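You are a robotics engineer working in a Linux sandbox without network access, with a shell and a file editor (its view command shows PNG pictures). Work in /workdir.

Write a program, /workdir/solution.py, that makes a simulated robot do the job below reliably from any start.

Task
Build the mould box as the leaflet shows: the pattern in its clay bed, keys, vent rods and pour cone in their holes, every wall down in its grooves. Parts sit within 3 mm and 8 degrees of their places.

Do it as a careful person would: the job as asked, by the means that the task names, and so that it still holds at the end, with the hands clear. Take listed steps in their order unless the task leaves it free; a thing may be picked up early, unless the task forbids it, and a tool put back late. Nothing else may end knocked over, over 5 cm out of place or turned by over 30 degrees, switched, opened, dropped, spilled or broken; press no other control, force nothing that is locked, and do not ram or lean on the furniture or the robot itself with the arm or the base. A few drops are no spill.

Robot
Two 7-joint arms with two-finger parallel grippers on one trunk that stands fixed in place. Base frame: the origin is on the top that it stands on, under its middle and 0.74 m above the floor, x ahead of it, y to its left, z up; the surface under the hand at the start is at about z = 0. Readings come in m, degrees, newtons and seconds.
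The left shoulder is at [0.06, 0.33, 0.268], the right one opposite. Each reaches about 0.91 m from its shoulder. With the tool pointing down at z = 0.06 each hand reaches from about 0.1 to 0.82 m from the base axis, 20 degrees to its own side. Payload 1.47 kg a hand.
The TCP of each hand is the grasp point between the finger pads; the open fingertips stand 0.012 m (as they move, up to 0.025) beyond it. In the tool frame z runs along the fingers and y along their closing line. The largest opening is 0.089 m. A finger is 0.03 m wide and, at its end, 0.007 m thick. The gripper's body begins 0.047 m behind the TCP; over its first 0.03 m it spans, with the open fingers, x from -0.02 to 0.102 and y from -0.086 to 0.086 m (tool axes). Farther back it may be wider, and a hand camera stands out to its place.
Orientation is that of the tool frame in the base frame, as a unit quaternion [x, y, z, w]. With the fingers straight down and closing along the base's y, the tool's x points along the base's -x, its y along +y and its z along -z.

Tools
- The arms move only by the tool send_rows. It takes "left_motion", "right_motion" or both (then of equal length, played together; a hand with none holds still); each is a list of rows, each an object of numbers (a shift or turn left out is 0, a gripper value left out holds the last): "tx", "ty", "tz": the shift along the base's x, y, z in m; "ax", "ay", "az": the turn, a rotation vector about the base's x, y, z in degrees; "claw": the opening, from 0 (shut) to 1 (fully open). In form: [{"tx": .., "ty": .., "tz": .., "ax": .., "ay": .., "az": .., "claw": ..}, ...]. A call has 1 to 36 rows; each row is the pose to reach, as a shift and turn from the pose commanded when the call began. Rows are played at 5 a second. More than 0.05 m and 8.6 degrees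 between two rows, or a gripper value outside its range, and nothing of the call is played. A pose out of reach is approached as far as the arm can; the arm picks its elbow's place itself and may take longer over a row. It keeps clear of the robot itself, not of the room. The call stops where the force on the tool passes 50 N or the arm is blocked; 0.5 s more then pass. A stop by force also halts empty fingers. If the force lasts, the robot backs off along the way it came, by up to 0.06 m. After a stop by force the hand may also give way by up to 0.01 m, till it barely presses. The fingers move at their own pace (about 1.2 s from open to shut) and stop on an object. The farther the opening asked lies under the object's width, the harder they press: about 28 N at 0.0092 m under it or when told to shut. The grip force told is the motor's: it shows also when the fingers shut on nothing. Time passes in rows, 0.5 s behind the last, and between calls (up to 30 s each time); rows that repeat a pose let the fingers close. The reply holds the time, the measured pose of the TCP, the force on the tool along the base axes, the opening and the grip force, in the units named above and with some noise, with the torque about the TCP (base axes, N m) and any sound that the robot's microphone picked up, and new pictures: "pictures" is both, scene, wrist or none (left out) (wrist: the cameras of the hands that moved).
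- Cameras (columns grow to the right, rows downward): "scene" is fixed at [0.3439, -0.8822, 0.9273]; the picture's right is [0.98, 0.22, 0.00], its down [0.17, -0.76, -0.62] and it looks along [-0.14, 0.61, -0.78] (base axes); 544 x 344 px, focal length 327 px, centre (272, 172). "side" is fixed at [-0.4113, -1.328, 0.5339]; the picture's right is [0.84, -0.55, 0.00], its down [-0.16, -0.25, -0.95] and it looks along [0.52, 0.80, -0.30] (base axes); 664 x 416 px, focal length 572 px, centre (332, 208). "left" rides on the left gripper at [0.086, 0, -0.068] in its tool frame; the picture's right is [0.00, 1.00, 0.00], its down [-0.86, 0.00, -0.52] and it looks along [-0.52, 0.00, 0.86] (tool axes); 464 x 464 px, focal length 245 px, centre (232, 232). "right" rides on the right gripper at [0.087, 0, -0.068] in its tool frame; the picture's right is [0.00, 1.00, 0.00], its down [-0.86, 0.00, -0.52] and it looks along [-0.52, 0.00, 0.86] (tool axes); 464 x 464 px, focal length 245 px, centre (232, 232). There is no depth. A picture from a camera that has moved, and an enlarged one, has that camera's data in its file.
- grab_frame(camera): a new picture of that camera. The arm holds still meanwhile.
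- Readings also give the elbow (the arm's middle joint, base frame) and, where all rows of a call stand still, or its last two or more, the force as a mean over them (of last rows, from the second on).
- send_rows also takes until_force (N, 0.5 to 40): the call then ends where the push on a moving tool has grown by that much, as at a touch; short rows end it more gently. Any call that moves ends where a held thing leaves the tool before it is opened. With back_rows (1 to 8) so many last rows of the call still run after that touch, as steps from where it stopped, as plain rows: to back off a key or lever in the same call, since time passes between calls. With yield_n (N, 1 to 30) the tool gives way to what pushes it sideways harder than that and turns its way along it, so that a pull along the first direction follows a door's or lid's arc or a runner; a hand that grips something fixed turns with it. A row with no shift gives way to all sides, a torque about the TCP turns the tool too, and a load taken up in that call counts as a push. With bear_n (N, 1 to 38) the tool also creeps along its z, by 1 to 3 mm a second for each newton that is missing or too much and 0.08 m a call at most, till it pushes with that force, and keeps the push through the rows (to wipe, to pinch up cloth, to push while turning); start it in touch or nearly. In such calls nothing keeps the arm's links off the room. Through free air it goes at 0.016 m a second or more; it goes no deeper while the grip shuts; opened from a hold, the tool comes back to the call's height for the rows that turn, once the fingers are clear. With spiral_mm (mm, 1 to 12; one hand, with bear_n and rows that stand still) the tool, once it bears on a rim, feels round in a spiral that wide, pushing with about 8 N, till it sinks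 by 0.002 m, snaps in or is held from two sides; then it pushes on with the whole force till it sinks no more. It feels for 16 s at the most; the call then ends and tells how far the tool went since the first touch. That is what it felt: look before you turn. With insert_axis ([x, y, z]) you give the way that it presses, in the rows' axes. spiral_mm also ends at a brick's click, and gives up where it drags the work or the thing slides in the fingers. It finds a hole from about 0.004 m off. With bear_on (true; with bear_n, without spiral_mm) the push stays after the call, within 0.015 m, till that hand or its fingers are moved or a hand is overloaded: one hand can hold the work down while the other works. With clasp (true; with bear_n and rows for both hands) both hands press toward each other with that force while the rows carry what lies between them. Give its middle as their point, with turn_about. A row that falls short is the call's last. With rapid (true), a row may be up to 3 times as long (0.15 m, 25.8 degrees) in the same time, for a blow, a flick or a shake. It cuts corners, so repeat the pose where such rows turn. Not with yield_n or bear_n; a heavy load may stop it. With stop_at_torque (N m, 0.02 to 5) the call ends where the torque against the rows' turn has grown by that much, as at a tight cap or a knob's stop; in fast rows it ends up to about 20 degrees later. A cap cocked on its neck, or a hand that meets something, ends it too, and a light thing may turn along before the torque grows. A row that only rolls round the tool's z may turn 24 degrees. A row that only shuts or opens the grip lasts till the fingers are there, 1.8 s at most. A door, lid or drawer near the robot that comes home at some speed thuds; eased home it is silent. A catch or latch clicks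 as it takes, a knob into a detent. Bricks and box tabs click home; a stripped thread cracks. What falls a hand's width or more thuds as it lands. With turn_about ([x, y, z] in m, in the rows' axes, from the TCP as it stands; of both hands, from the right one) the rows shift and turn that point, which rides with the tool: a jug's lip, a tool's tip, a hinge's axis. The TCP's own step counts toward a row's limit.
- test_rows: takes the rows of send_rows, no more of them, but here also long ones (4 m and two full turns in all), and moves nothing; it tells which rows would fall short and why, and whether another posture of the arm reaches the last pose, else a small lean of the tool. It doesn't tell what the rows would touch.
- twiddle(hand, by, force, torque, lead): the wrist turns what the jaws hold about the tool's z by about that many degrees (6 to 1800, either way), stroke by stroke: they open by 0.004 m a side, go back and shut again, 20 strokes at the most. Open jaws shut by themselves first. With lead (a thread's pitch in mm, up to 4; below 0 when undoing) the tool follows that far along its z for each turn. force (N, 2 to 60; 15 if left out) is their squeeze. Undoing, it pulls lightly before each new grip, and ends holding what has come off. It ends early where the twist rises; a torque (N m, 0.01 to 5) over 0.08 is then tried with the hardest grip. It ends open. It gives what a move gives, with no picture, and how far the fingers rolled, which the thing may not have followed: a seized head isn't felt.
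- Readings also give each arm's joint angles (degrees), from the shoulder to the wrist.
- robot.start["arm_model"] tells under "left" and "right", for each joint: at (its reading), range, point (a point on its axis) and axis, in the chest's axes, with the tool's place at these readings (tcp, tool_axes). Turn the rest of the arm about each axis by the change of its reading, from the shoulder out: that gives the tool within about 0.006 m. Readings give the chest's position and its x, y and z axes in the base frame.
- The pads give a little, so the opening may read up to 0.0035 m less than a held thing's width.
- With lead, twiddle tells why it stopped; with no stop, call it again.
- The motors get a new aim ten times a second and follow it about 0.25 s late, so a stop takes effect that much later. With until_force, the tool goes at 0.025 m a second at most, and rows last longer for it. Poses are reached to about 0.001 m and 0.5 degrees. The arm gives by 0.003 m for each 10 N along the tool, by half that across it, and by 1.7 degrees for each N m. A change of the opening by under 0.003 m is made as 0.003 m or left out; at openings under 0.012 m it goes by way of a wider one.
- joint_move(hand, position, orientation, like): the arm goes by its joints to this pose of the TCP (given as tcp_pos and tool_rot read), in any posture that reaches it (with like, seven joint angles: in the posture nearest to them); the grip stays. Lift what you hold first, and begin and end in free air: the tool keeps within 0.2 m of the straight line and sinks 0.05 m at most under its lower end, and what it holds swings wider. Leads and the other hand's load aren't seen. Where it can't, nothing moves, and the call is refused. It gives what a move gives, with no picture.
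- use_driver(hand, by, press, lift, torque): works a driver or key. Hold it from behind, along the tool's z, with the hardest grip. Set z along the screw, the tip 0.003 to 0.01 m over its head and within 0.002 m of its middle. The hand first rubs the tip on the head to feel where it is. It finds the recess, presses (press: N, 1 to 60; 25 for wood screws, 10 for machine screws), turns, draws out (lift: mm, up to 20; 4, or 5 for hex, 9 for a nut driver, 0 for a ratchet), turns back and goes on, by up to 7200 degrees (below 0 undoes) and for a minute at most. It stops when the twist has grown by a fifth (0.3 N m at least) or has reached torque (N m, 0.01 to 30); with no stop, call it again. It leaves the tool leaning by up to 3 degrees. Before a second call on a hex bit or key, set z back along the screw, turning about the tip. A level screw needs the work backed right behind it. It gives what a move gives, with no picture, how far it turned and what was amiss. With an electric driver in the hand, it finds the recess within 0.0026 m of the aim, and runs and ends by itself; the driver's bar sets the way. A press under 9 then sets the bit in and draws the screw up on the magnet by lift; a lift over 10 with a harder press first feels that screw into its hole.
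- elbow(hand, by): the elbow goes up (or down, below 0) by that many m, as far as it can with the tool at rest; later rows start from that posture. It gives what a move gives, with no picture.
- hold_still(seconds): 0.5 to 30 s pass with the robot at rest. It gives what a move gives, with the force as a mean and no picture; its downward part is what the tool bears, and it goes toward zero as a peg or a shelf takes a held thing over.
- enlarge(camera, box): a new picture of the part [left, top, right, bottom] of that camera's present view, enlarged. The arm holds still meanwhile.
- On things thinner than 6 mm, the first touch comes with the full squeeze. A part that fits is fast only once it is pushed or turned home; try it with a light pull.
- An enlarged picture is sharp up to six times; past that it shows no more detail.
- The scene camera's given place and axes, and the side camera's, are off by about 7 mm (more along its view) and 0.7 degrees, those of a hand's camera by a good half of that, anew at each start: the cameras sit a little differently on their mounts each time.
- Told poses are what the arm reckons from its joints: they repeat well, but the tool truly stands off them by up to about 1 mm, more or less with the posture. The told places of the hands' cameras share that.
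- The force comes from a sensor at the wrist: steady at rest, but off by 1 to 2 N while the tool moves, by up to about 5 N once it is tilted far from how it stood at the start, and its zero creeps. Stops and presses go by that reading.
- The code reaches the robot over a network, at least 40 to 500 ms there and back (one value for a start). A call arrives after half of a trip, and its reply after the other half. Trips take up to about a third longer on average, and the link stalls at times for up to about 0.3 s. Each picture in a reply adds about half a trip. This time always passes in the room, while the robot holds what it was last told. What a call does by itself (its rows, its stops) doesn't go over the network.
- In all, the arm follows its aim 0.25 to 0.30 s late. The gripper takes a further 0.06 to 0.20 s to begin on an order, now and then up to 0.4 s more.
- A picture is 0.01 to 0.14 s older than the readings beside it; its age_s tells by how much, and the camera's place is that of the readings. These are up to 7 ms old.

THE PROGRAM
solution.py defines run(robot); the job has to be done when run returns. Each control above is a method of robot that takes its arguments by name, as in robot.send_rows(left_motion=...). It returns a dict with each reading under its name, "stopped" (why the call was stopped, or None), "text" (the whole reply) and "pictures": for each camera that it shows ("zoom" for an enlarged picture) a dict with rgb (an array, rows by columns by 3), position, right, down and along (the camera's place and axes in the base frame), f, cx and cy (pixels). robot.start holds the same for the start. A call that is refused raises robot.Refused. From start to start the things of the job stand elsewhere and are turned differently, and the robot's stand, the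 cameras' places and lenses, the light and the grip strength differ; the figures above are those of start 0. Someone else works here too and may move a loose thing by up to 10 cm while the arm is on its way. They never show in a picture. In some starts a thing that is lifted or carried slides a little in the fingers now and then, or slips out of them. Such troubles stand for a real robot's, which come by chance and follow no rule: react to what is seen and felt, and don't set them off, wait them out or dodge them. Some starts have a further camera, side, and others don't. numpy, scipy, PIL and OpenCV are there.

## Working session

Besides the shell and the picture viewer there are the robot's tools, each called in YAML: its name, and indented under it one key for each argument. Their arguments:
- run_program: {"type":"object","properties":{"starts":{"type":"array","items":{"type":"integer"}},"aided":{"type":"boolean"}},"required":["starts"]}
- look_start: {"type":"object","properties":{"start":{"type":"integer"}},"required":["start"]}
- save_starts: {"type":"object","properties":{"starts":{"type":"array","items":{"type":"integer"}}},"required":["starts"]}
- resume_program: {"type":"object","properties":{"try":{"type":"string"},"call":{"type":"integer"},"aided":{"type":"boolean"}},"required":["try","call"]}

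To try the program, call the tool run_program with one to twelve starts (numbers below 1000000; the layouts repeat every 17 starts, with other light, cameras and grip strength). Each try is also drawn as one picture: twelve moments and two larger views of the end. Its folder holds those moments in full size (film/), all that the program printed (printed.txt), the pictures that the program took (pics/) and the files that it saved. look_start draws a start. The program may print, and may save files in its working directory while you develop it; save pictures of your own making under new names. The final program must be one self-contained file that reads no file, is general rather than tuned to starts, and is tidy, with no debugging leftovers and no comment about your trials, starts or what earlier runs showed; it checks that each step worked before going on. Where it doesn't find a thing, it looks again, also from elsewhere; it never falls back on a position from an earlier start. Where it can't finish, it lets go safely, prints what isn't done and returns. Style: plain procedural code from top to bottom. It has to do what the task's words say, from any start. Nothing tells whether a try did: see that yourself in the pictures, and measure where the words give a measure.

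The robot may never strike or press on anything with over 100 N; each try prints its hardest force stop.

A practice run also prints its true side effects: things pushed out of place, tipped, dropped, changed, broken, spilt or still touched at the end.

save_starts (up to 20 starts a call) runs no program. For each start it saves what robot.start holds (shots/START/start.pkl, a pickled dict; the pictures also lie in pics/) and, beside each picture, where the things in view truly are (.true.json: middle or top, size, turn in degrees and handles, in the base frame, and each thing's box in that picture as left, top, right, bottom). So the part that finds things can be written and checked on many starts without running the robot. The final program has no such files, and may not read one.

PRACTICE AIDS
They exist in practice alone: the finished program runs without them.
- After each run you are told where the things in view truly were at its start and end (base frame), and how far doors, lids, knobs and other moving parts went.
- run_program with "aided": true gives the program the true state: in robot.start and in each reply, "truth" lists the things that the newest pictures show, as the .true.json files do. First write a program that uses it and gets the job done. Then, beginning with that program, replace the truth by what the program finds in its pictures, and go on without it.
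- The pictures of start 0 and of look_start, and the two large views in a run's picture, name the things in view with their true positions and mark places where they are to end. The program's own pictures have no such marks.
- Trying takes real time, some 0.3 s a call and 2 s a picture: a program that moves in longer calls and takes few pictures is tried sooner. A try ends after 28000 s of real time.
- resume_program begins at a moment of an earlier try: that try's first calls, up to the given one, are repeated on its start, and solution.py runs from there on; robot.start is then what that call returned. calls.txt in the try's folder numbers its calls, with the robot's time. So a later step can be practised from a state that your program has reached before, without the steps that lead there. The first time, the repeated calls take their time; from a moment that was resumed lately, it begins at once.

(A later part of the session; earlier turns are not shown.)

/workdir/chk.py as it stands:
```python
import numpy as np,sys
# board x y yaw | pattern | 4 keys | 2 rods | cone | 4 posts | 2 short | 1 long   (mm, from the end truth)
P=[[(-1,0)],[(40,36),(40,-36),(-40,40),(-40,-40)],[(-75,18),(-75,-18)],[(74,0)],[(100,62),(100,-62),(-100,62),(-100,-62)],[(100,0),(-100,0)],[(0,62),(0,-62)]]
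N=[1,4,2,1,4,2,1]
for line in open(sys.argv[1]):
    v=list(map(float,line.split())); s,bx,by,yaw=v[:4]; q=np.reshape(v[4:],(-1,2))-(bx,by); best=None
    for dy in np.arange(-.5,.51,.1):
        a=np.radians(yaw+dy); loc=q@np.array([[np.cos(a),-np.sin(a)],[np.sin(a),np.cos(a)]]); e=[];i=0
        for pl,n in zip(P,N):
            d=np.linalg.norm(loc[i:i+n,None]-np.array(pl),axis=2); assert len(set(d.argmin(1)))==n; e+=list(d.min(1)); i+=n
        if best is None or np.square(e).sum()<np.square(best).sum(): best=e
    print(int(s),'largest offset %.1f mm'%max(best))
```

run_program:
  starts: [230,231,232,233,234,235,236,237,238,239]

```text
start 230: the program ran to its end; ended at 1148 s after 676 calls; force stops 0; side effects: none; picture: runs/040_start230/film.png
truly, at the start (base frame, m): moulding board middle [0.352, -0.061, 0.026], turned -87.0 degrees; small bottle pattern middle [0.457, -0.282, 0.028], turned -157.0 degrees; mould key middle [0.285, 0.128, 0.015], turned -44.0 degrees; mould key middle [0.229, -0.186, 0.015], turned -13.0 degrees; mould key middle [0.126, -0.209, 0.015], turned 140.0 degrees; mould key middle [0.172, -0.185, 0.015], turned -98.0 degrees; vent rod middle [0.328, -0.292, 0.036], turned -89.0 degrees; vent rod middle [0.329, -0.337, 0.036], turned -89.0 degrees; pour cone middle [0.383, -0.254, 0.029], turned -169.0 degrees; corner post middle [0.358, 0.12, 0.044], turned 145.0 degrees; corner post middle [0.496, 0.04, 0.044], turned -85.0 degrees; corner post middle [0.59, 0.254, 0.044], turned 44.0 degrees; corner post middle [0.609, 0.173, 0.044], turned 19.0 degrees; short box wall middle [0.317, 0.216, 0.042], turned -58.0 degrees; short box wall middle [0.349, 0.236, 0.042], turned -58.0 degrees; long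 box wall middle [0.381, 0.257, 0.042], turned -58.0 degrees
truly, at the end (base frame, m): moulding board middle [0.352, -0.061, 0.026], turned -87.0 degrees; small bottle pattern middle [0.352, -0.059, 0.051], turned 3.0 degrees; mould key middle [0.319, -0.103, 0.055], turned 4.0 degrees; mould key middle [0.391, -0.098, 0.055], turned -55.0 degrees; mould key middle [0.39, -0.019, 0.055], turned -126.0 degrees; mould key middle [0.311, -0.023, 0.055], turned -155.0 degrees; vent rod middle [0.33, 0.013, 0.068], turned -71.0 degrees; vent rod middle [0.366, 0.015, 0.068], turned -116.0 degrees; pour cone middle [0.357, -0.134, 0.069], turned -151.0 degrees; corner post middle [0.42, -0.157, 0.054], turned 93.0 degrees; corner post middle [0.409, 0.043, 0.054], turned -176.0 degrees; corner post middle [0.296, -0.164, 0.054], turned 4.0 degrees; corner post middle [0.285, 0.036, 0.054], turned -87.0 degrees; short box wall middle [0.347, 0.039, 0.06], turned 3.0 degrees; short box wall middle [0.358, -0.16, 0.06], turned 3.0 degrees; long box wall middle [0.414, -0.057, 0.06], turned -87.0 degrees
post: the right arm was stopped in row 1 (right hand): the held thing left the tool; the commanded pose is now the measured one; looking again
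The mould box is built.

start 231: the program ran to its end; ended at 992 s after 691 calls; force stops 0; side effects: none; picture: runs/040_start231/film.png
truly, at the start (base frame, m): moulding board middle [0.358, -0.219, 0.026], turned 92.0 degrees; small bottle pattern middle [0.489, -0.442, 0.028], turned -165.0 degrees; mould key middle [0.233, -0.347, 0.015], turned 28.0 degrees; mould key middle [0.426, -0.447, 0.015], turned 178.0 degrees; mould key middle [0.401, -0.511, 0.015], turned 95.0 degrees; mould key middle [0.491, -0.271, 0.015], turned -92.0 degrees; vent rod middle [0.341, -0.407, 0.036], turned -95.0 degrees; vent rod middle [0.337, -0.452, 0.036], turned -95.0 degrees; pour cone middle [0.197, -0.162, 0.029], turned 77.0 degrees; corner post middle [0.465, 0.198, 0.044], turned -97.0 degrees; corner post middle [0.293, -0.012, 0.044], turned 168.0 degrees; corner post middle [0.505, -0.194, 0.044], turned -172.0 degrees; corner post middle [0.564, 0.179, 0.044], turned -173.0 degrees; short box wall middle [0.39, 0.043, 0.042], turned -83.0 degrees; short box wall middle [0.427, 0.048, 0.042], turned -83.0 degrees; long box wall middle [0.465, 0.052, 0.042], turned -83.0 degrees
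truly, at the end (base frame, m): moulding board middle [0.358, -0.219, 0.026], turned 92.0 degrees; small bottle pattern middle [0.358, -0.22, 0.051], turned 3.0 degrees; mould key middle [0.321, -0.181, 0.055], turned 61.0 degrees; mould key middle [0.4, -0.258, 0.055], turned -165.0 degrees; mould key middle [0.32, -0.26, 0.055], turned 127.0 degrees; mould key middle [0.393, -0.177, 0.055], turned -120.0 degrees; vent rod middle [0.378, -0.294, 0.068], turned -46.0 degrees; vent rod middle [0.343, -0.295, 0.068], turned -94.0 degrees; pour cone middle [0.356, -0.145, 0.069], turned 64.0 degrees; corner post middle [0.292, -0.121, 0.054], turned -88.0 degrees; corner post middle [0.424, -0.317, 0.054], turned 92.0 degrees; corner post middle [0.417, -0.117, 0.054], turned -178.0 degrees; corner post middle [0.299, -0.321, 0.054], turned 2.0 degrees; short box wall middle [0.362, -0.319, 0.06], turned -178.0 degrees; short box wall middle [0.355, -0.119, 0.06], turned -178.0 degrees; long box wall middle [0.296, -0.221, 0.06], turned -88.0 degrees
post: the left arm fell short; looking again
The mould box is built.

start 232: the program ran to its end; ended at 1233 s after 772 calls; force stops 0; side effects: none; picture: runs/040_start232/film.png
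truly, at the start (base frame, m): moulding board middle [0.276, 0.11, 0.026], turned 3.0 degrees; small bottle pattern middle [0.468, -0.185, 0.028], turned -155.0 degrees; mould key middle [0.197, -0.176, 0.015], turned -144.0 degrees; mould key middle [0.137, -0.207, 0.015], turned 160.0 degrees; mould key middle [0.156, -0.132, 0.015], turned 130.0 degrees; mould key middle [0.191, -0.23, 0.015], turned 23.0 degrees; vent rod middle [0.357, -0.175, 0.036], turned -85.0 degrees; vent rod middle [0.362, -0.22, 0.036], turned -85.0 degrees; pour cone middle [0.39, -0.074, 0.029], turned 178.0 degrees; corner post middle [0.516, 0.024, 0.044], turned 152.0 degrees; corner post middle [0.462, 0.394, 0.044], turned -57.0 degrees; corner post middle [0.543, 0.343, 0.044], turned -6.0 degrees; corner post middle [0.57, 0.401, 0.044], turned -79.0 degrees; short box wall middle [0.266, 0.314, 0.042], turned -86.0 degrees; short box wall middle [0.304, 0.317, 0.042], turned -86.0 degrees; long box wall middle [0.342, 0.319, 0.042], turned -86.0 degrees
truly, at the end (base frame, m): moulding board middle [0.277, 0.11, 0.026], turned 3.0 degrees; small bottle pattern middle [0.275, 0.11, 0.051], turned -87.0 degrees; mould key middle [0.318, 0.076, 0.055], turned -142.0 degrees; mould key middle [0.315, 0.148, 0.055], turned 88.0 degrees; mould key middle [0.235, 0.148, 0.055], turned -22.0 degrees; mould key middle [0.239, 0.068, 0.055], turned 86.0 degrees; vent rod middle [0.201, 0.124, 0.068], turned -141.0 degrees; vent rod middle [0.202, 0.089, 0.068], turned -75.0 degrees; pour cone middle [0.35, 0.114, 0.069], turned -180.0 degrees; corner post middle [0.374, 0.177, 0.054], turned -177.0 degrees; corner post middle [0.38, 0.053, 0.054], turned 93.0 degrees; corner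 post middle [0.173, 0.167, 0.054], turned -88.0 degrees; corner post middle [0.18, 0.043, 0.054], turned 3.0 degrees; short box wall middle [0.176, 0.105, 0.06], turned -87.0 degrees; short box wall middle [0.377, 0.115, 0.06], turned -87.0 degrees; long box wall middle [0.274, 0.172, 0.06], turned 3.0 degrees
post: the left arm fell short; looking again
The mould box is built.

start 233: the program ran to its end; ended at 923 s after 633 calls; force stops 0; side effects: none; picture: runs/040_start233/film.png
truly, at the start (base frame, m): moulding board middle [0.191, -0.117, 0.026], turned -71.0 degrees; small bottle pattern middle [0.498, -0.422, 0.028], turned 168.0 degrees; mould key middle [0.221, -0.551, 0.015], turned -42.0 degrees; mould key middle [0.499, -0.234, 0.015], turned 15.0 degrees; mould key middle [0.289, -0.542, 0.015], turned 110.0 degrees; mould key middle [0.152, -0.493, 0.015], turned -133.0 degrees; vent rod middle [0.335, -0.358, 0.036], turned -92.0 degrees; vent rod middle [0.333, -0.403, 0.036], turned -92.0 degrees; pour cone middle [0.117, -0.403, 0.029], turned -157.0 degrees; corner post middle [0.412, -0.344, 0.044], turned -118.0 degrees; corner post middle [0.442, -0.107, 0.044], turned -4.0 degrees; corner post middle [0.42, -0.027, 0.044], turned 6.0 degrees; corner post middle [0.588, 0.189, 0.044], turned -161.0 degrees; short box wall middle [0.296, 0.139, 0.042], turned -95.0 degrees; short box wall middle [0.334, 0.135, 0.042], turned -95.0 degrees; long box wall middle [0.372, 0.132, 0.042], turned -95.0 degrees
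truly, at the end (base frame, m): moulding board middle [0.191, -0.117, 0.026], turned -71.0 degrees; small bottle pattern middle [0.191, -0.116, 0.051], turned -161.0 degrees; mould key middle [0.216, -0.066, 0.055], turned 27.0 degrees; mould key middle [0.239, -0.143, 0.055], turned 19.0 degrees; mould key middle [0.141, -0.092, 0.055], turned -141.0 degrees; mould key middle [0.171, -0.167, 0.055], turned -9.0 degrees; vent rod middle [0.184, -0.04, 0.068], turned -103.0 degrees; vent rod middle [0.15, -0.053, 0.068], turned -27.0 degrees; pour cone middle [0.216, -0.186, 0.069], turned -78.0 degrees; corner post middle [0.1, -0.043, 0.054], turned -71.0 degrees; corner post middle [0.217, -0.002, 0.054], turned -161.0 degrees; corner post middle [0.283, -0.191, 0.054], turned 109.0 degrees; corner post middle [0.166, -0.232, 0.054], turned 19.0 degrees; short box wall middle [0.159, -0.023, 0.06], turned -161.0 degrees; short box wall middle [0.225, -0.212, 0.06], turned -161.0 degrees; long box wall middle [0.25, -0.096, 0.06], turned -70.0 degrees
The mould box is built.

start 234: the program ran to its end; ended at 1417 s after 738 calls; force stops 0; side effects: none; picture: runs/040_start234/film.png
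truly, at the start (base frame, m): moulding board middle [0.244, -0.148, 0.026], turned -89.0 degrees; small bottle pattern middle [0.382, -0.43, 0.028], turned -164.0 degrees; mould key middle [0.106, -0.194, 0.015], turned 120.0 degrees; mould key middle [0.371, -0.167, 0.015], turned -8.0 degrees; mould key middle [0.412, -0.281, 0.015], turned 64.0 degrees; mould key middle [0.138, -0.5, 0.015], turned -23.0 degrees; vent rod middle [0.255, -0.338, 0.036], turned -92.0 degrees; vent rod middle [0.254, -0.383, 0.036], turned -92.0 degrees; pour cone middle [0.038, -0.438, 0.029], turned 113.0 degrees; corner post middle [0.411, 0.018, 0.044], turned 170.0 degrees; corner post middle [0.018, 0.088, 0.044], turned 127.0 degrees; corner post middle [0.307, 0.244, 0.044], turned 53.0 degrees; corner post middle [0.523, 0.259, 0.044], turned -131.0 degrees; short box wall middle [0.209, 0.109, 0.042], turned -94.0 degrees; short box wall middle [0.247, 0.106, 0.042], turned -94.0 degrees; long box wall middle [0.285, 0.103, 0.042], turned -94.0 degrees
truly, at the end (base frame, m): moulding board middle [0.244, -0.148, 0.026], turned -89.0 degrees; small bottle pattern middle [0.244, -0.147, 0.051], turned -179.0 degrees; mould key middle [0.209, -0.189, 0.055], turned 92.0 degrees; mould key middle [0.281, -0.187, 0.055], turned -37.0 degrees; mould key middle [0.283, -0.108, 0.055], turned 19.0 degrees; mould key middle [0.204, -0.11, 0.055], turned 39.0 degrees; vent rod middle [0.261, -0.073, 0.068], turned -45.0 degrees; vent rod middle [0.224, -0.074, 0.068], turned -45.0 degrees; pour cone middle [0.246, -0.223, 0.069], turned 175.0 degrees; corner post middle [0.309, -0.247, 0.054], turned 91.0 degrees; corner post middle [0.304, -0.046, 0.054], turned -179.0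 degrees; corner post middle [0.179, -0.05, 0.054], turned -88.0 degrees; corner post middle [0.185, -0.25, 0.054], turned 1.0 degrees; short box wall middle [0.247, -0.249, 0.06], turned -178.0 degrees; short box wall middle [0.242, -0.048, 0.06], turned 1.0 degrees; long box wall middle [0.306, -0.147, 0.06], turned -89.0 degrees
long wall: the board is not where it was; looking again
The mould box is built.

start 235: the program ran to its end; ended at 1005 s after 538 calls; force stops 0; side effects: none; picture: runs/040_start235/film.png
truly, at the start (base frame, m): moulding board middle [0.235, -0.018, 0.026], turned -92.0 degrees; small bottle pattern middle [0.416, -0.347, 0.028], turned 162.0 degrees; mould key middle [0.312, -0.434, 0.015], turned -104.0 degrees; mould key middle [0.317, -0.378, 0.015], turned -145.0 degrees; mould key middle [0.425, -0.047, 0.015], turned 176.0 degrees; mould key middle [0.464, -0.451, 0.015], turned 31.0 degrees; vent rod middle [0.259, -0.234, 0.036], turned -93.0 degrees; vent rod middle [0.257, -0.279, 0.036], turned -93.0 degrees; pour cone middle [0.495, -0.221, 0.029], turned -76.0 degrees; corner post middle [0.45, 0.241, 0.044], turned 15.0 degrees; corner post middle [0.498, 0.351, 0.044], turned 22.0 degrees; corner post middle [0.402, 0.071, 0.044], turned -135.0 degrees; corner post middle [0.491, 0.138, 0.044], turned -97.0 degrees; short box wall middle [0.19, 0.247, 0.042], turned -87.0 degrees; short box wall middle [0.228, 0.249, 0.042], turned -87.0 degrees; long box wall middle [0.266, 0.251, 0.042], turned -87.0 degrees
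truly, at the end (base frame, m): moulding board middle [0.235, -0.018, 0.026], turned -92.0 degrees; small bottle pattern middle [0.235, -0.016, 0.051], turned 178.0 degrees; mould key middle [0.277, 0.021, 0.055], turned -91.0 degrees; mould key middle [0.198, -0.056, 0.055], turned -132.0 degrees; mould key middle [0.269, -0.058, 0.055], turned 128.0 degrees; mould key middle [0.197, 0.023, 0.055], turned 44.0 degrees; vent rod middle [0.255, 0.057, 0.068], turned 25.0 degrees; vent rod middle [0.219, 0.058, 0.068], turned -80.0 degrees; pour cone middle [0.233, -0.091, 0.069], turned -33.0 degrees; corner post middle [0.176, 0.084, 0.054], turned -93.0 degrees; corner post middle [0.17, -0.116, 0.054], turned -2.0 degrees; corner post middle [0.293, -0.12, 0.054], turned 88.0 degrees; corner post middle [0.301, 0.081, 0.054], turned 178.0 degrees; short box wall middle [0.232, -0.118, 0.06], turned -2.0 degrees; short box wall middle [0.239, 0.082, 0.06], turned -2.0 degrees; long box wall middle [0.297, -0.02, 0.06], turned -92.0 degrees
The mould box is built.

start 236: the program ran to its end; ended at 839 s after 578 calls; force stops 0; side effects: none; picture: runs/040_start236/film.png
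truly, at the start (base frame, m): moulding board middle [0.326, -0.036, 0.026], turned 99.0 degrees; small bottle pattern middle [0.447, -0.283, 0.028], turned -173.0 degrees; mould key middle [0.136, -0.261, 0.015], turned 11.0 degrees; mould key middle [0.481, -0.039, 0.015], turned 2.0 degrees; mould key middle [0.518, -0.088, 0.015], turned -80.0 degrees; mould key middle [0.513, -0.33, 0.015], turned 48.0 degrees; vent rod middle [0.372, -0.275, 0.036], turned -96.0 degrees; vent rod middle [0.367, -0.32, 0.036], turned -96.0 degrees; pour cone middle [0.195, -0.23, 0.029], turned -60.0 degrees; corner post middle [0.468, 0.03, 0.044], turned -33.0 degrees; corner post middle [0.484, 0.245, 0.044], turned -115.0 degrees; corner post middle [0.272, 0.166, 0.044], turned -165.0 degrees; corner post middle [0.426, 0.138, 0.044], turned 1.0 degrees; short box wall middle [0.273, 0.271, 0.042], turned -95.0 degrees; short box wall middle [0.311, 0.268, 0.042], turned -95.0 degrees; long box wall middle [0.349, 0.265, 0.042], turned -95.0 degrees
truly, at the end (base frame, m): moulding board middle [0.326, -0.036, 0.026], turned 99.0 degrees; small bottle pattern middle [0.326, -0.038, 0.051], turned 10.0 degrees; mould key middle [0.372, -0.069, 0.055], turned -176.0 degrees; mould key middle [0.355, 0.008, 0.055], turned -49.0 degrees; mould key middle [0.285, -0.003, 0.055], turned -116.0 degrees; mould key middle [0.293, -0.082, 0.055], turned 57.0 degrees; vent rod middle [0.357, -0.107, 0.068], turned -70.0 degrees; vent rod middle [0.32, -0.113, 0.068], turned -118.0 degrees; pour cone middle [0.314, 0.036, 0.069], turned -36.0 degrees; corner post middle [0.28, -0.145, 0.054], turned 9.0 degrees; corner post middle [0.249, 0.053, 0.054], turned -81.0 degrees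; corner post middle [0.372, 0.072, 0.054], turned -171.0 degrees; corner post middle [0.403, -0.126, 0.054], turned 99.0 degrees; short box wall middle [0.311, 0.062, 0.06], turned 9.0 degrees; short box wall middle [0.342, -0.135, 0.06], turned 9.0 degrees; long box wall middle [0.387, -0.027, 0.06], turned -81.0 degrees
The mould box is built.

start 237: the program ran to its end; ended at 868 s after 587 calls; force stops 0; side effects: none; picture: runs/040_start237/film.png
truly, at the start (base frame, m): moulding board middle [0.37, -0.011, 0.026], turned -10.0 degrees; small bottle pattern middle [0.406, -0.304, 0.028], turned 167.0 degrees; mould key middle [0.415, -0.158, 0.015], turned -98.0 degrees; mould key middle [0.507, -0.186, 0.015], turned 44.0 degrees; mould key middle [0.155, -0.036, 0.015], turned -167.0 degrees; mould key middle [0.368, -0.178, 0.015], turned -52.0 degrees; vent rod middle [0.283, -0.275, 0.036], turned -84.0 degrees; vent rod middle [0.287, -0.32, 0.036], turned -84.0 degrees; pour cone middle [0.216, -0.21, 0.029], turned -27.0 degrees; corner post middle [0.159, -0.082, 0.044], turned -119.0 degrees; corner post middle [0.522, 0.382, 0.044], turned 13.0 degrees; corner post middle [0.5, 0.3, 0.044], turned 9.0 degrees; corner post middle [0.48, 0.152, 0.044], turned -130.0 degrees; short box wall middle [0.252, 0.264, 0.042], turned -101.0 degrees; short box wall middle [0.289, 0.257, 0.042], turned -101.0 degrees; long box wall middle [0.326, 0.25, 0.042], turned -101.0 degrees
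truly, at the end (base frame, m): moulding board middle [0.37, -0.011, 0.026], turned -10.0 degrees; small bottle pattern middle [0.368, -0.011, 0.051], turned 80.0 degrees; mould key middle [0.415, 0.018, 0.055], turned -47.0 degrees; mould key middle [0.337, 0.035, 0.055], turned 64.0 degrees; mould key middle [0.324, -0.044, 0.055], turned -177.0 degrees; mould key middle [0.403, -0.053, 0.055], turned -37.0 degrees; vent rod middle [0.293, -0.016, 0.068], turned 10.0 degrees; vent rod middle [0.299, 0.019, 0.068], turned -33.0 degrees; pour cone middle [0.443, -0.023, 0.069], turned -36.0 degrees; corner post middle [0.457, -0.089, 0.054], turned 80.0 degrees; corner post middle [0.261, -0.056, 0.054], turned -8.0 degrees; corner post middle [0.281, 0.067, 0.054], turned -99.0 degrees; corner post middle [0.479, 0.033, 0.054], turned 171.0 degrees; short box wall middle [0.468, -0.028, 0.06], turned -100.0 degrees; short box wall middle [0.271, 0.005, 0.06], turned -99.0 degrees; long box wall middle [0.359, -0.072, 0.06], turned -10.0 degrees
The mould box is built.

start 238: the program ran to its end; ended at 1215 s after 777 calls; force stops 0; side effects: none; picture: runs/040_start238/film.png
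truly, at the start (base frame, m): moulding board middle [0.277, -0.216, 0.026], turned -41.0 degrees; small bottle pattern middle [0.39, -0.444, 0.028], turned -174.0 degrees; mould key middle [0.395, -0.601, 0.015], turned -19.0 degrees; mould key middle [0.02, -0.433, 0.015], turned -48.0 degrees; mould key middle [0.168, -0.527, 0.015], turned 87.0 degrees; vent rod middle [0.296, -0.41, 0.036], turned -90.0 degrees; vent rod middle [0.296, -0.455, 0.036], turned -90.0 degrees; pour cone middle [0.132, -0.439, 0.029], turned 47.0 degrees; corner post middle [0.37, 0.265, 0.044], turned 113.0 degrees; corner post middle [0.397, 0.171, 0.044], turned -152.0 degrees; corner post middle [0.461, 0.138, 0.044], turned 91.0 degrees; corner post middle [0.387, 0.077, 0.044], turned 9.0 degrees; short box wall middle [0.113, 0.085, 0.042], turned -113.0 degrees; short box wall middle [0.148, 0.07, 0.042], turned -113.0 degrees; long box wall middle [0.183, 0.055, 0.042], turned -113.0 degrees; long box wall middle [0.218, 0.041, 0.042], turned -113.0 degrees
truly, at the end (base frame, m): moulding board middle [0.277, -0.216, 0.026], turned -41.0 degrees; small bottle pattern middle [0.276, -0.215, 0.051], turned -131.0 degrees; mould key middle [0.331, -0.215, 0.055], turned -169.0 degrees; mould key middle [0.22, -0.221, 0.055], turned 76.0 degrees; mould key middle [0.273, -0.16, 0.055], turned 45.0 degrees; mould key middle [0.284, -0.27, 0.055], turned -164.0 degrees; vent rod middle [0.231, -0.154, 0.068], turned -56.0 degrees; vent rod middle [0.209, -0.181, 0.068], turned 20.0 degrees; pour cone middle [0.333, -0.265, 0.069], turned 126.0 degrees; corner post middle [0.16, -0.199, 0.054], turned -40.0 degrees; corner post middle [0.242, -0.104, 0.054], turned -131.0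 degrees; corner post middle [0.394, -0.234, 0.054], turned 139.0 degrees; corner post middle [0.313, -0.329, 0.054], turned 49.0 degrees; short box wall middle [0.354, -0.281, 0.06], turned -131.0 degrees; short box wall middle [0.202, -0.151, 0.06], turned -131.0 degrees; long box wall middle [0.237, -0.264, 0.06], turned 139.0 degrees
key: the right arm was stopped in row 6 (right hand): the held thing left the tool; the commanded pose is now the measured one; looking again
The mould box is built.

start 239: the program ran to its end; ended at 1143 s after 627 calls; force stops 0; side effects: none; picture: runs/040_start239/film.png
truly, at the start (base frame, m): moulding board middle [0.357, -0.042, 0.026], turned -88.0 degrees; small bottle pattern middle [0.395, -0.326, 0.028], turned 165.0 degrees; mould key middle [0.313, -0.393, 0.007], turned -111.0 degrees; mould key middle [0.427, -0.472, 0.015], turned -70.0 degrees; mould key middle [0.379, -0.204, 0.015], turned -146.0 degrees; mould key middle [0.149, -0.136, 0.015], turned 155.0 degrees; vent rod middle [0.292, -0.295, 0.036], turned -103.0 degrees; vent rod middle [0.281, -0.339, 0.036], turned -103.0 degrees; pour cone middle [0.346, -0.443, 0.029], turned -175.0 degrees; corner post middle [0.514, 0.248, 0.044], turned 0.0 degrees; corner post middle [0.225, 0.008, 0.044], turned 93.0 degrees; corner post middle [0.354, 0.397, 0.044], turned -159.0 degrees; corner post middle [0.57, 0.332, 0.044], turned 93.0 degrees; short box wall middle [0.186, 0.232, 0.042], turned -68.0 degrees; short box wall middle [0.222, 0.246, 0.042], turned -68.0 degrees; long box wall middle [0.257, 0.261, 0.042], turned -68.0 degrees
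truly, at the end (base frame, m): moulding board middle [0.357, -0.042, 0.026], turned -88.0 degrees; small bottle pattern middle [0.356, -0.041, 0.051], turned 2.0 degrees; mould key middle [0.396, -0.002, 0.055], turned -129.0 degrees; mould key middle [0.316, -0.004, 0.055], turned -53.0 degrees; mould key middle [0.394, -0.081, 0.055], turned 171.0 degrees; mould key middle [0.322, -0.083, 0.055], turned 97.0 degrees; vent rod middle [0.372, 0.033, 0.068], turned -146.0 degrees; vent rod middle [0.336, 0.032, 0.068], turned -72.0 degrees; pour cone middle [0.359, -0.116, 0.069], turned -136.0 degrees; corner post middle [0.292, 0.056, 0.054], turned -88.0 degrees; corner post middle [0.297, -0.145, 0.054], turned 2.0 degrees; corner post middle [0.421, -0.141, 0.054], turned 92.0 degrees; corner post middle [0.415, 0.059, 0.054], turned -178.0 degrees; short box wall middle [0.36, -0.143, 0.06], turned 2.0 degrees; short box wall middle [0.354, 0.057, 0.06], turned 2.0 degrees; long box wall middle [0.417, -0.04, 0.06], turned -88.0 degrees
The mould box is built.
```

```bash
cd /workdir && head -2 e032.txt && cat > e040.txt <<'E'
230 352 -61 -87 352 -59 319 -103 391 -98 390 -19 311 -23 330 13 366 15 357 -134 420 -157 409 43 296 -164 285 36 347 39 358 -160 414 -57
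231 358 -219 92 358 -220 321 -181 400 -258 320 -260 393 -177 378 -294 343 -295 356 -145 292 -121 424 -317 417 -117 299 -321 362 -319 355 -119 296 -221
232 277 110 3 275 110 318 76 315 148 235 148 239 68 201 124 202 89 350 114 374 177 380 53 173 167 180 43 176 105 377 115 274 172
233 191 -117 -71 191 -116 216 -66 239 -143 141 -92 171 -167 184 -40 150 -53 216 -186 100 -43 217 -2 283 -191 166 -232 159 -23 225 -212 250 -96
234 244 -148 -89 244 -147 209 -189 281 -187 283 -108 204 -110 261 -73 224 -74 246 -223 309 -247 304 -46 179 -50 185 -250 247 -249 242 -48 306 -147
235 235 -18 -92 235 -16 277 21 198 -56 269 -58 197 23 255 57 219 58 233 -91 176 84 170 -116 293 -120 301 81 232 -118 239 82 297 -20
236 326 -36 99 326 -38 372 -69 355 8 285 -3 293 -82 357 -107 320 -113 314 36 280 -145 249 53 372 72 403 -126 311 62 342 -135 387 -27
237 370 -11 -10 368 -11 415 18 337 35 324 -44 403 -53 293 -16 299 19 443 -23 457 -89 261 -56 281 67 479 33 468 -28 271 5 359 -72
238 277 -216 -41 276 -215 331 -215 220 -221 273 -160 284 -270 231 -154 209 -181 333 -265 160 -199 242 -104 394 -234 313 -329 354 -281 202 -151 237 -264
239 357 -42 -88 356 -41 396 -2 316 -4 394 -81 322 -83 372 33 336 32 359 -116 292 56 297 -145 421 -141 415 59 360 -143 354 57 417 -40
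E
python3 chk.py e040.txt; OMP_NUM_THREADS=1 timeout 560 python3 t37.py 040 e040.txt
```

```text
220 370 -11 -10 368 -11 415 17 337 35 324 -44 404 -53 293 -17 299 18 443 -24 458 -89 260 -56 281 66 479 33 468 -29 271 5 359 -73
221 277 -216 -41 276 -215 330 -216 273 -160 221 -220 284 -270 231 -154 208 -181 333 -265 160 -198 241 -104 393 -234 312 -329 353 -281 201 -151 237 -264
230 largest offset 1.2 mm
231 largest offset 0.9 mm
232 largest offset 1.2 mm
233 largest offset 1.1 mm
234 largest offset 1.4 mm
235 largest offset 1.3 mm
236 largest offset 1.5 mm
237 largest offset 1.3 mm
238 largest offset 1.1 mm
239 largest offset 2.0 mm
230 short +1.4 mm 0.3 deg (q 0.97) +0.9 mm 0.2 deg (q 0.93) | long +0.5 mm 0.6 deg (q 0.95) +1.0 mm 0.1 deg (q 0.87)
231 short +0.6 mm 0.2 deg (q 0.92) +0.4 mm 0.2 deg (q 0.94) | long +1.0 mm 0.3 deg (q 0.90) +1.0 mm 0.6 deg (q 0.98)
232 short +0.9 mm 0.1 deg (q 0.95) +0.8 mm 0.5 deg (q 0.84) | long +0.7 mm 0.0 deg (q 0.99) +0.6 mm 0.1 deg (q 0.95)
233 short +0.7 mm 0.0 deg (q 0.94) +0.5 mm 0.1 deg (q 0.98) | long +0.7 mm 0.5 deg (q 0.97) +0.5 mm 0.0 deg (q 0.92)
234 short +0.4 mm 0.2 deg (q 0.95) +1.0 mm 0.2 deg (q 0.97) | long +1.0 mm 0.7 deg (q 0.92) +0.8 mm 0.0 deg (q 0.88)
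235 short +0.6 mm 0.2 deg (q 0.97) +1.0 mm 0.0 deg (q 0.95) | long +0.5 mm 0.7 deg (q 0.95) +0.8 mm 0.2 deg (q 0.93)
236 short +1.1 mm 0.4 deg (q 0.92) +0.8 mm 0.2 deg (q 0.96) | long +0.8 mm 0.1 deg (q 0.86) +0.2 mm 0.5 deg (q 0.93)
237 short +0.6 mm 0.6 deg (q 0.96) +0.5 mm 0.5 deg (q 0.83) | long +0.6 mm 0.2 deg (q 0.98) +1.0 mm 0.3 deg (q 0.97)
238 short +0.3 mm 0.2 deg (q 0.95) +2.0 mm 0.3 deg (q 0.91) | long +0.7 mm 0.3 deg (q 0.98) +2.1 mm 0.4 deg (q 0.91)
239 short +1.4 mm 0.6 deg (q 0.96) +1.0 mm 0.4 deg (q 0.93) | long +0.5 mm 0.9 deg (q 0.96) +1.0 mm 0.1 deg (q 0.88)
```

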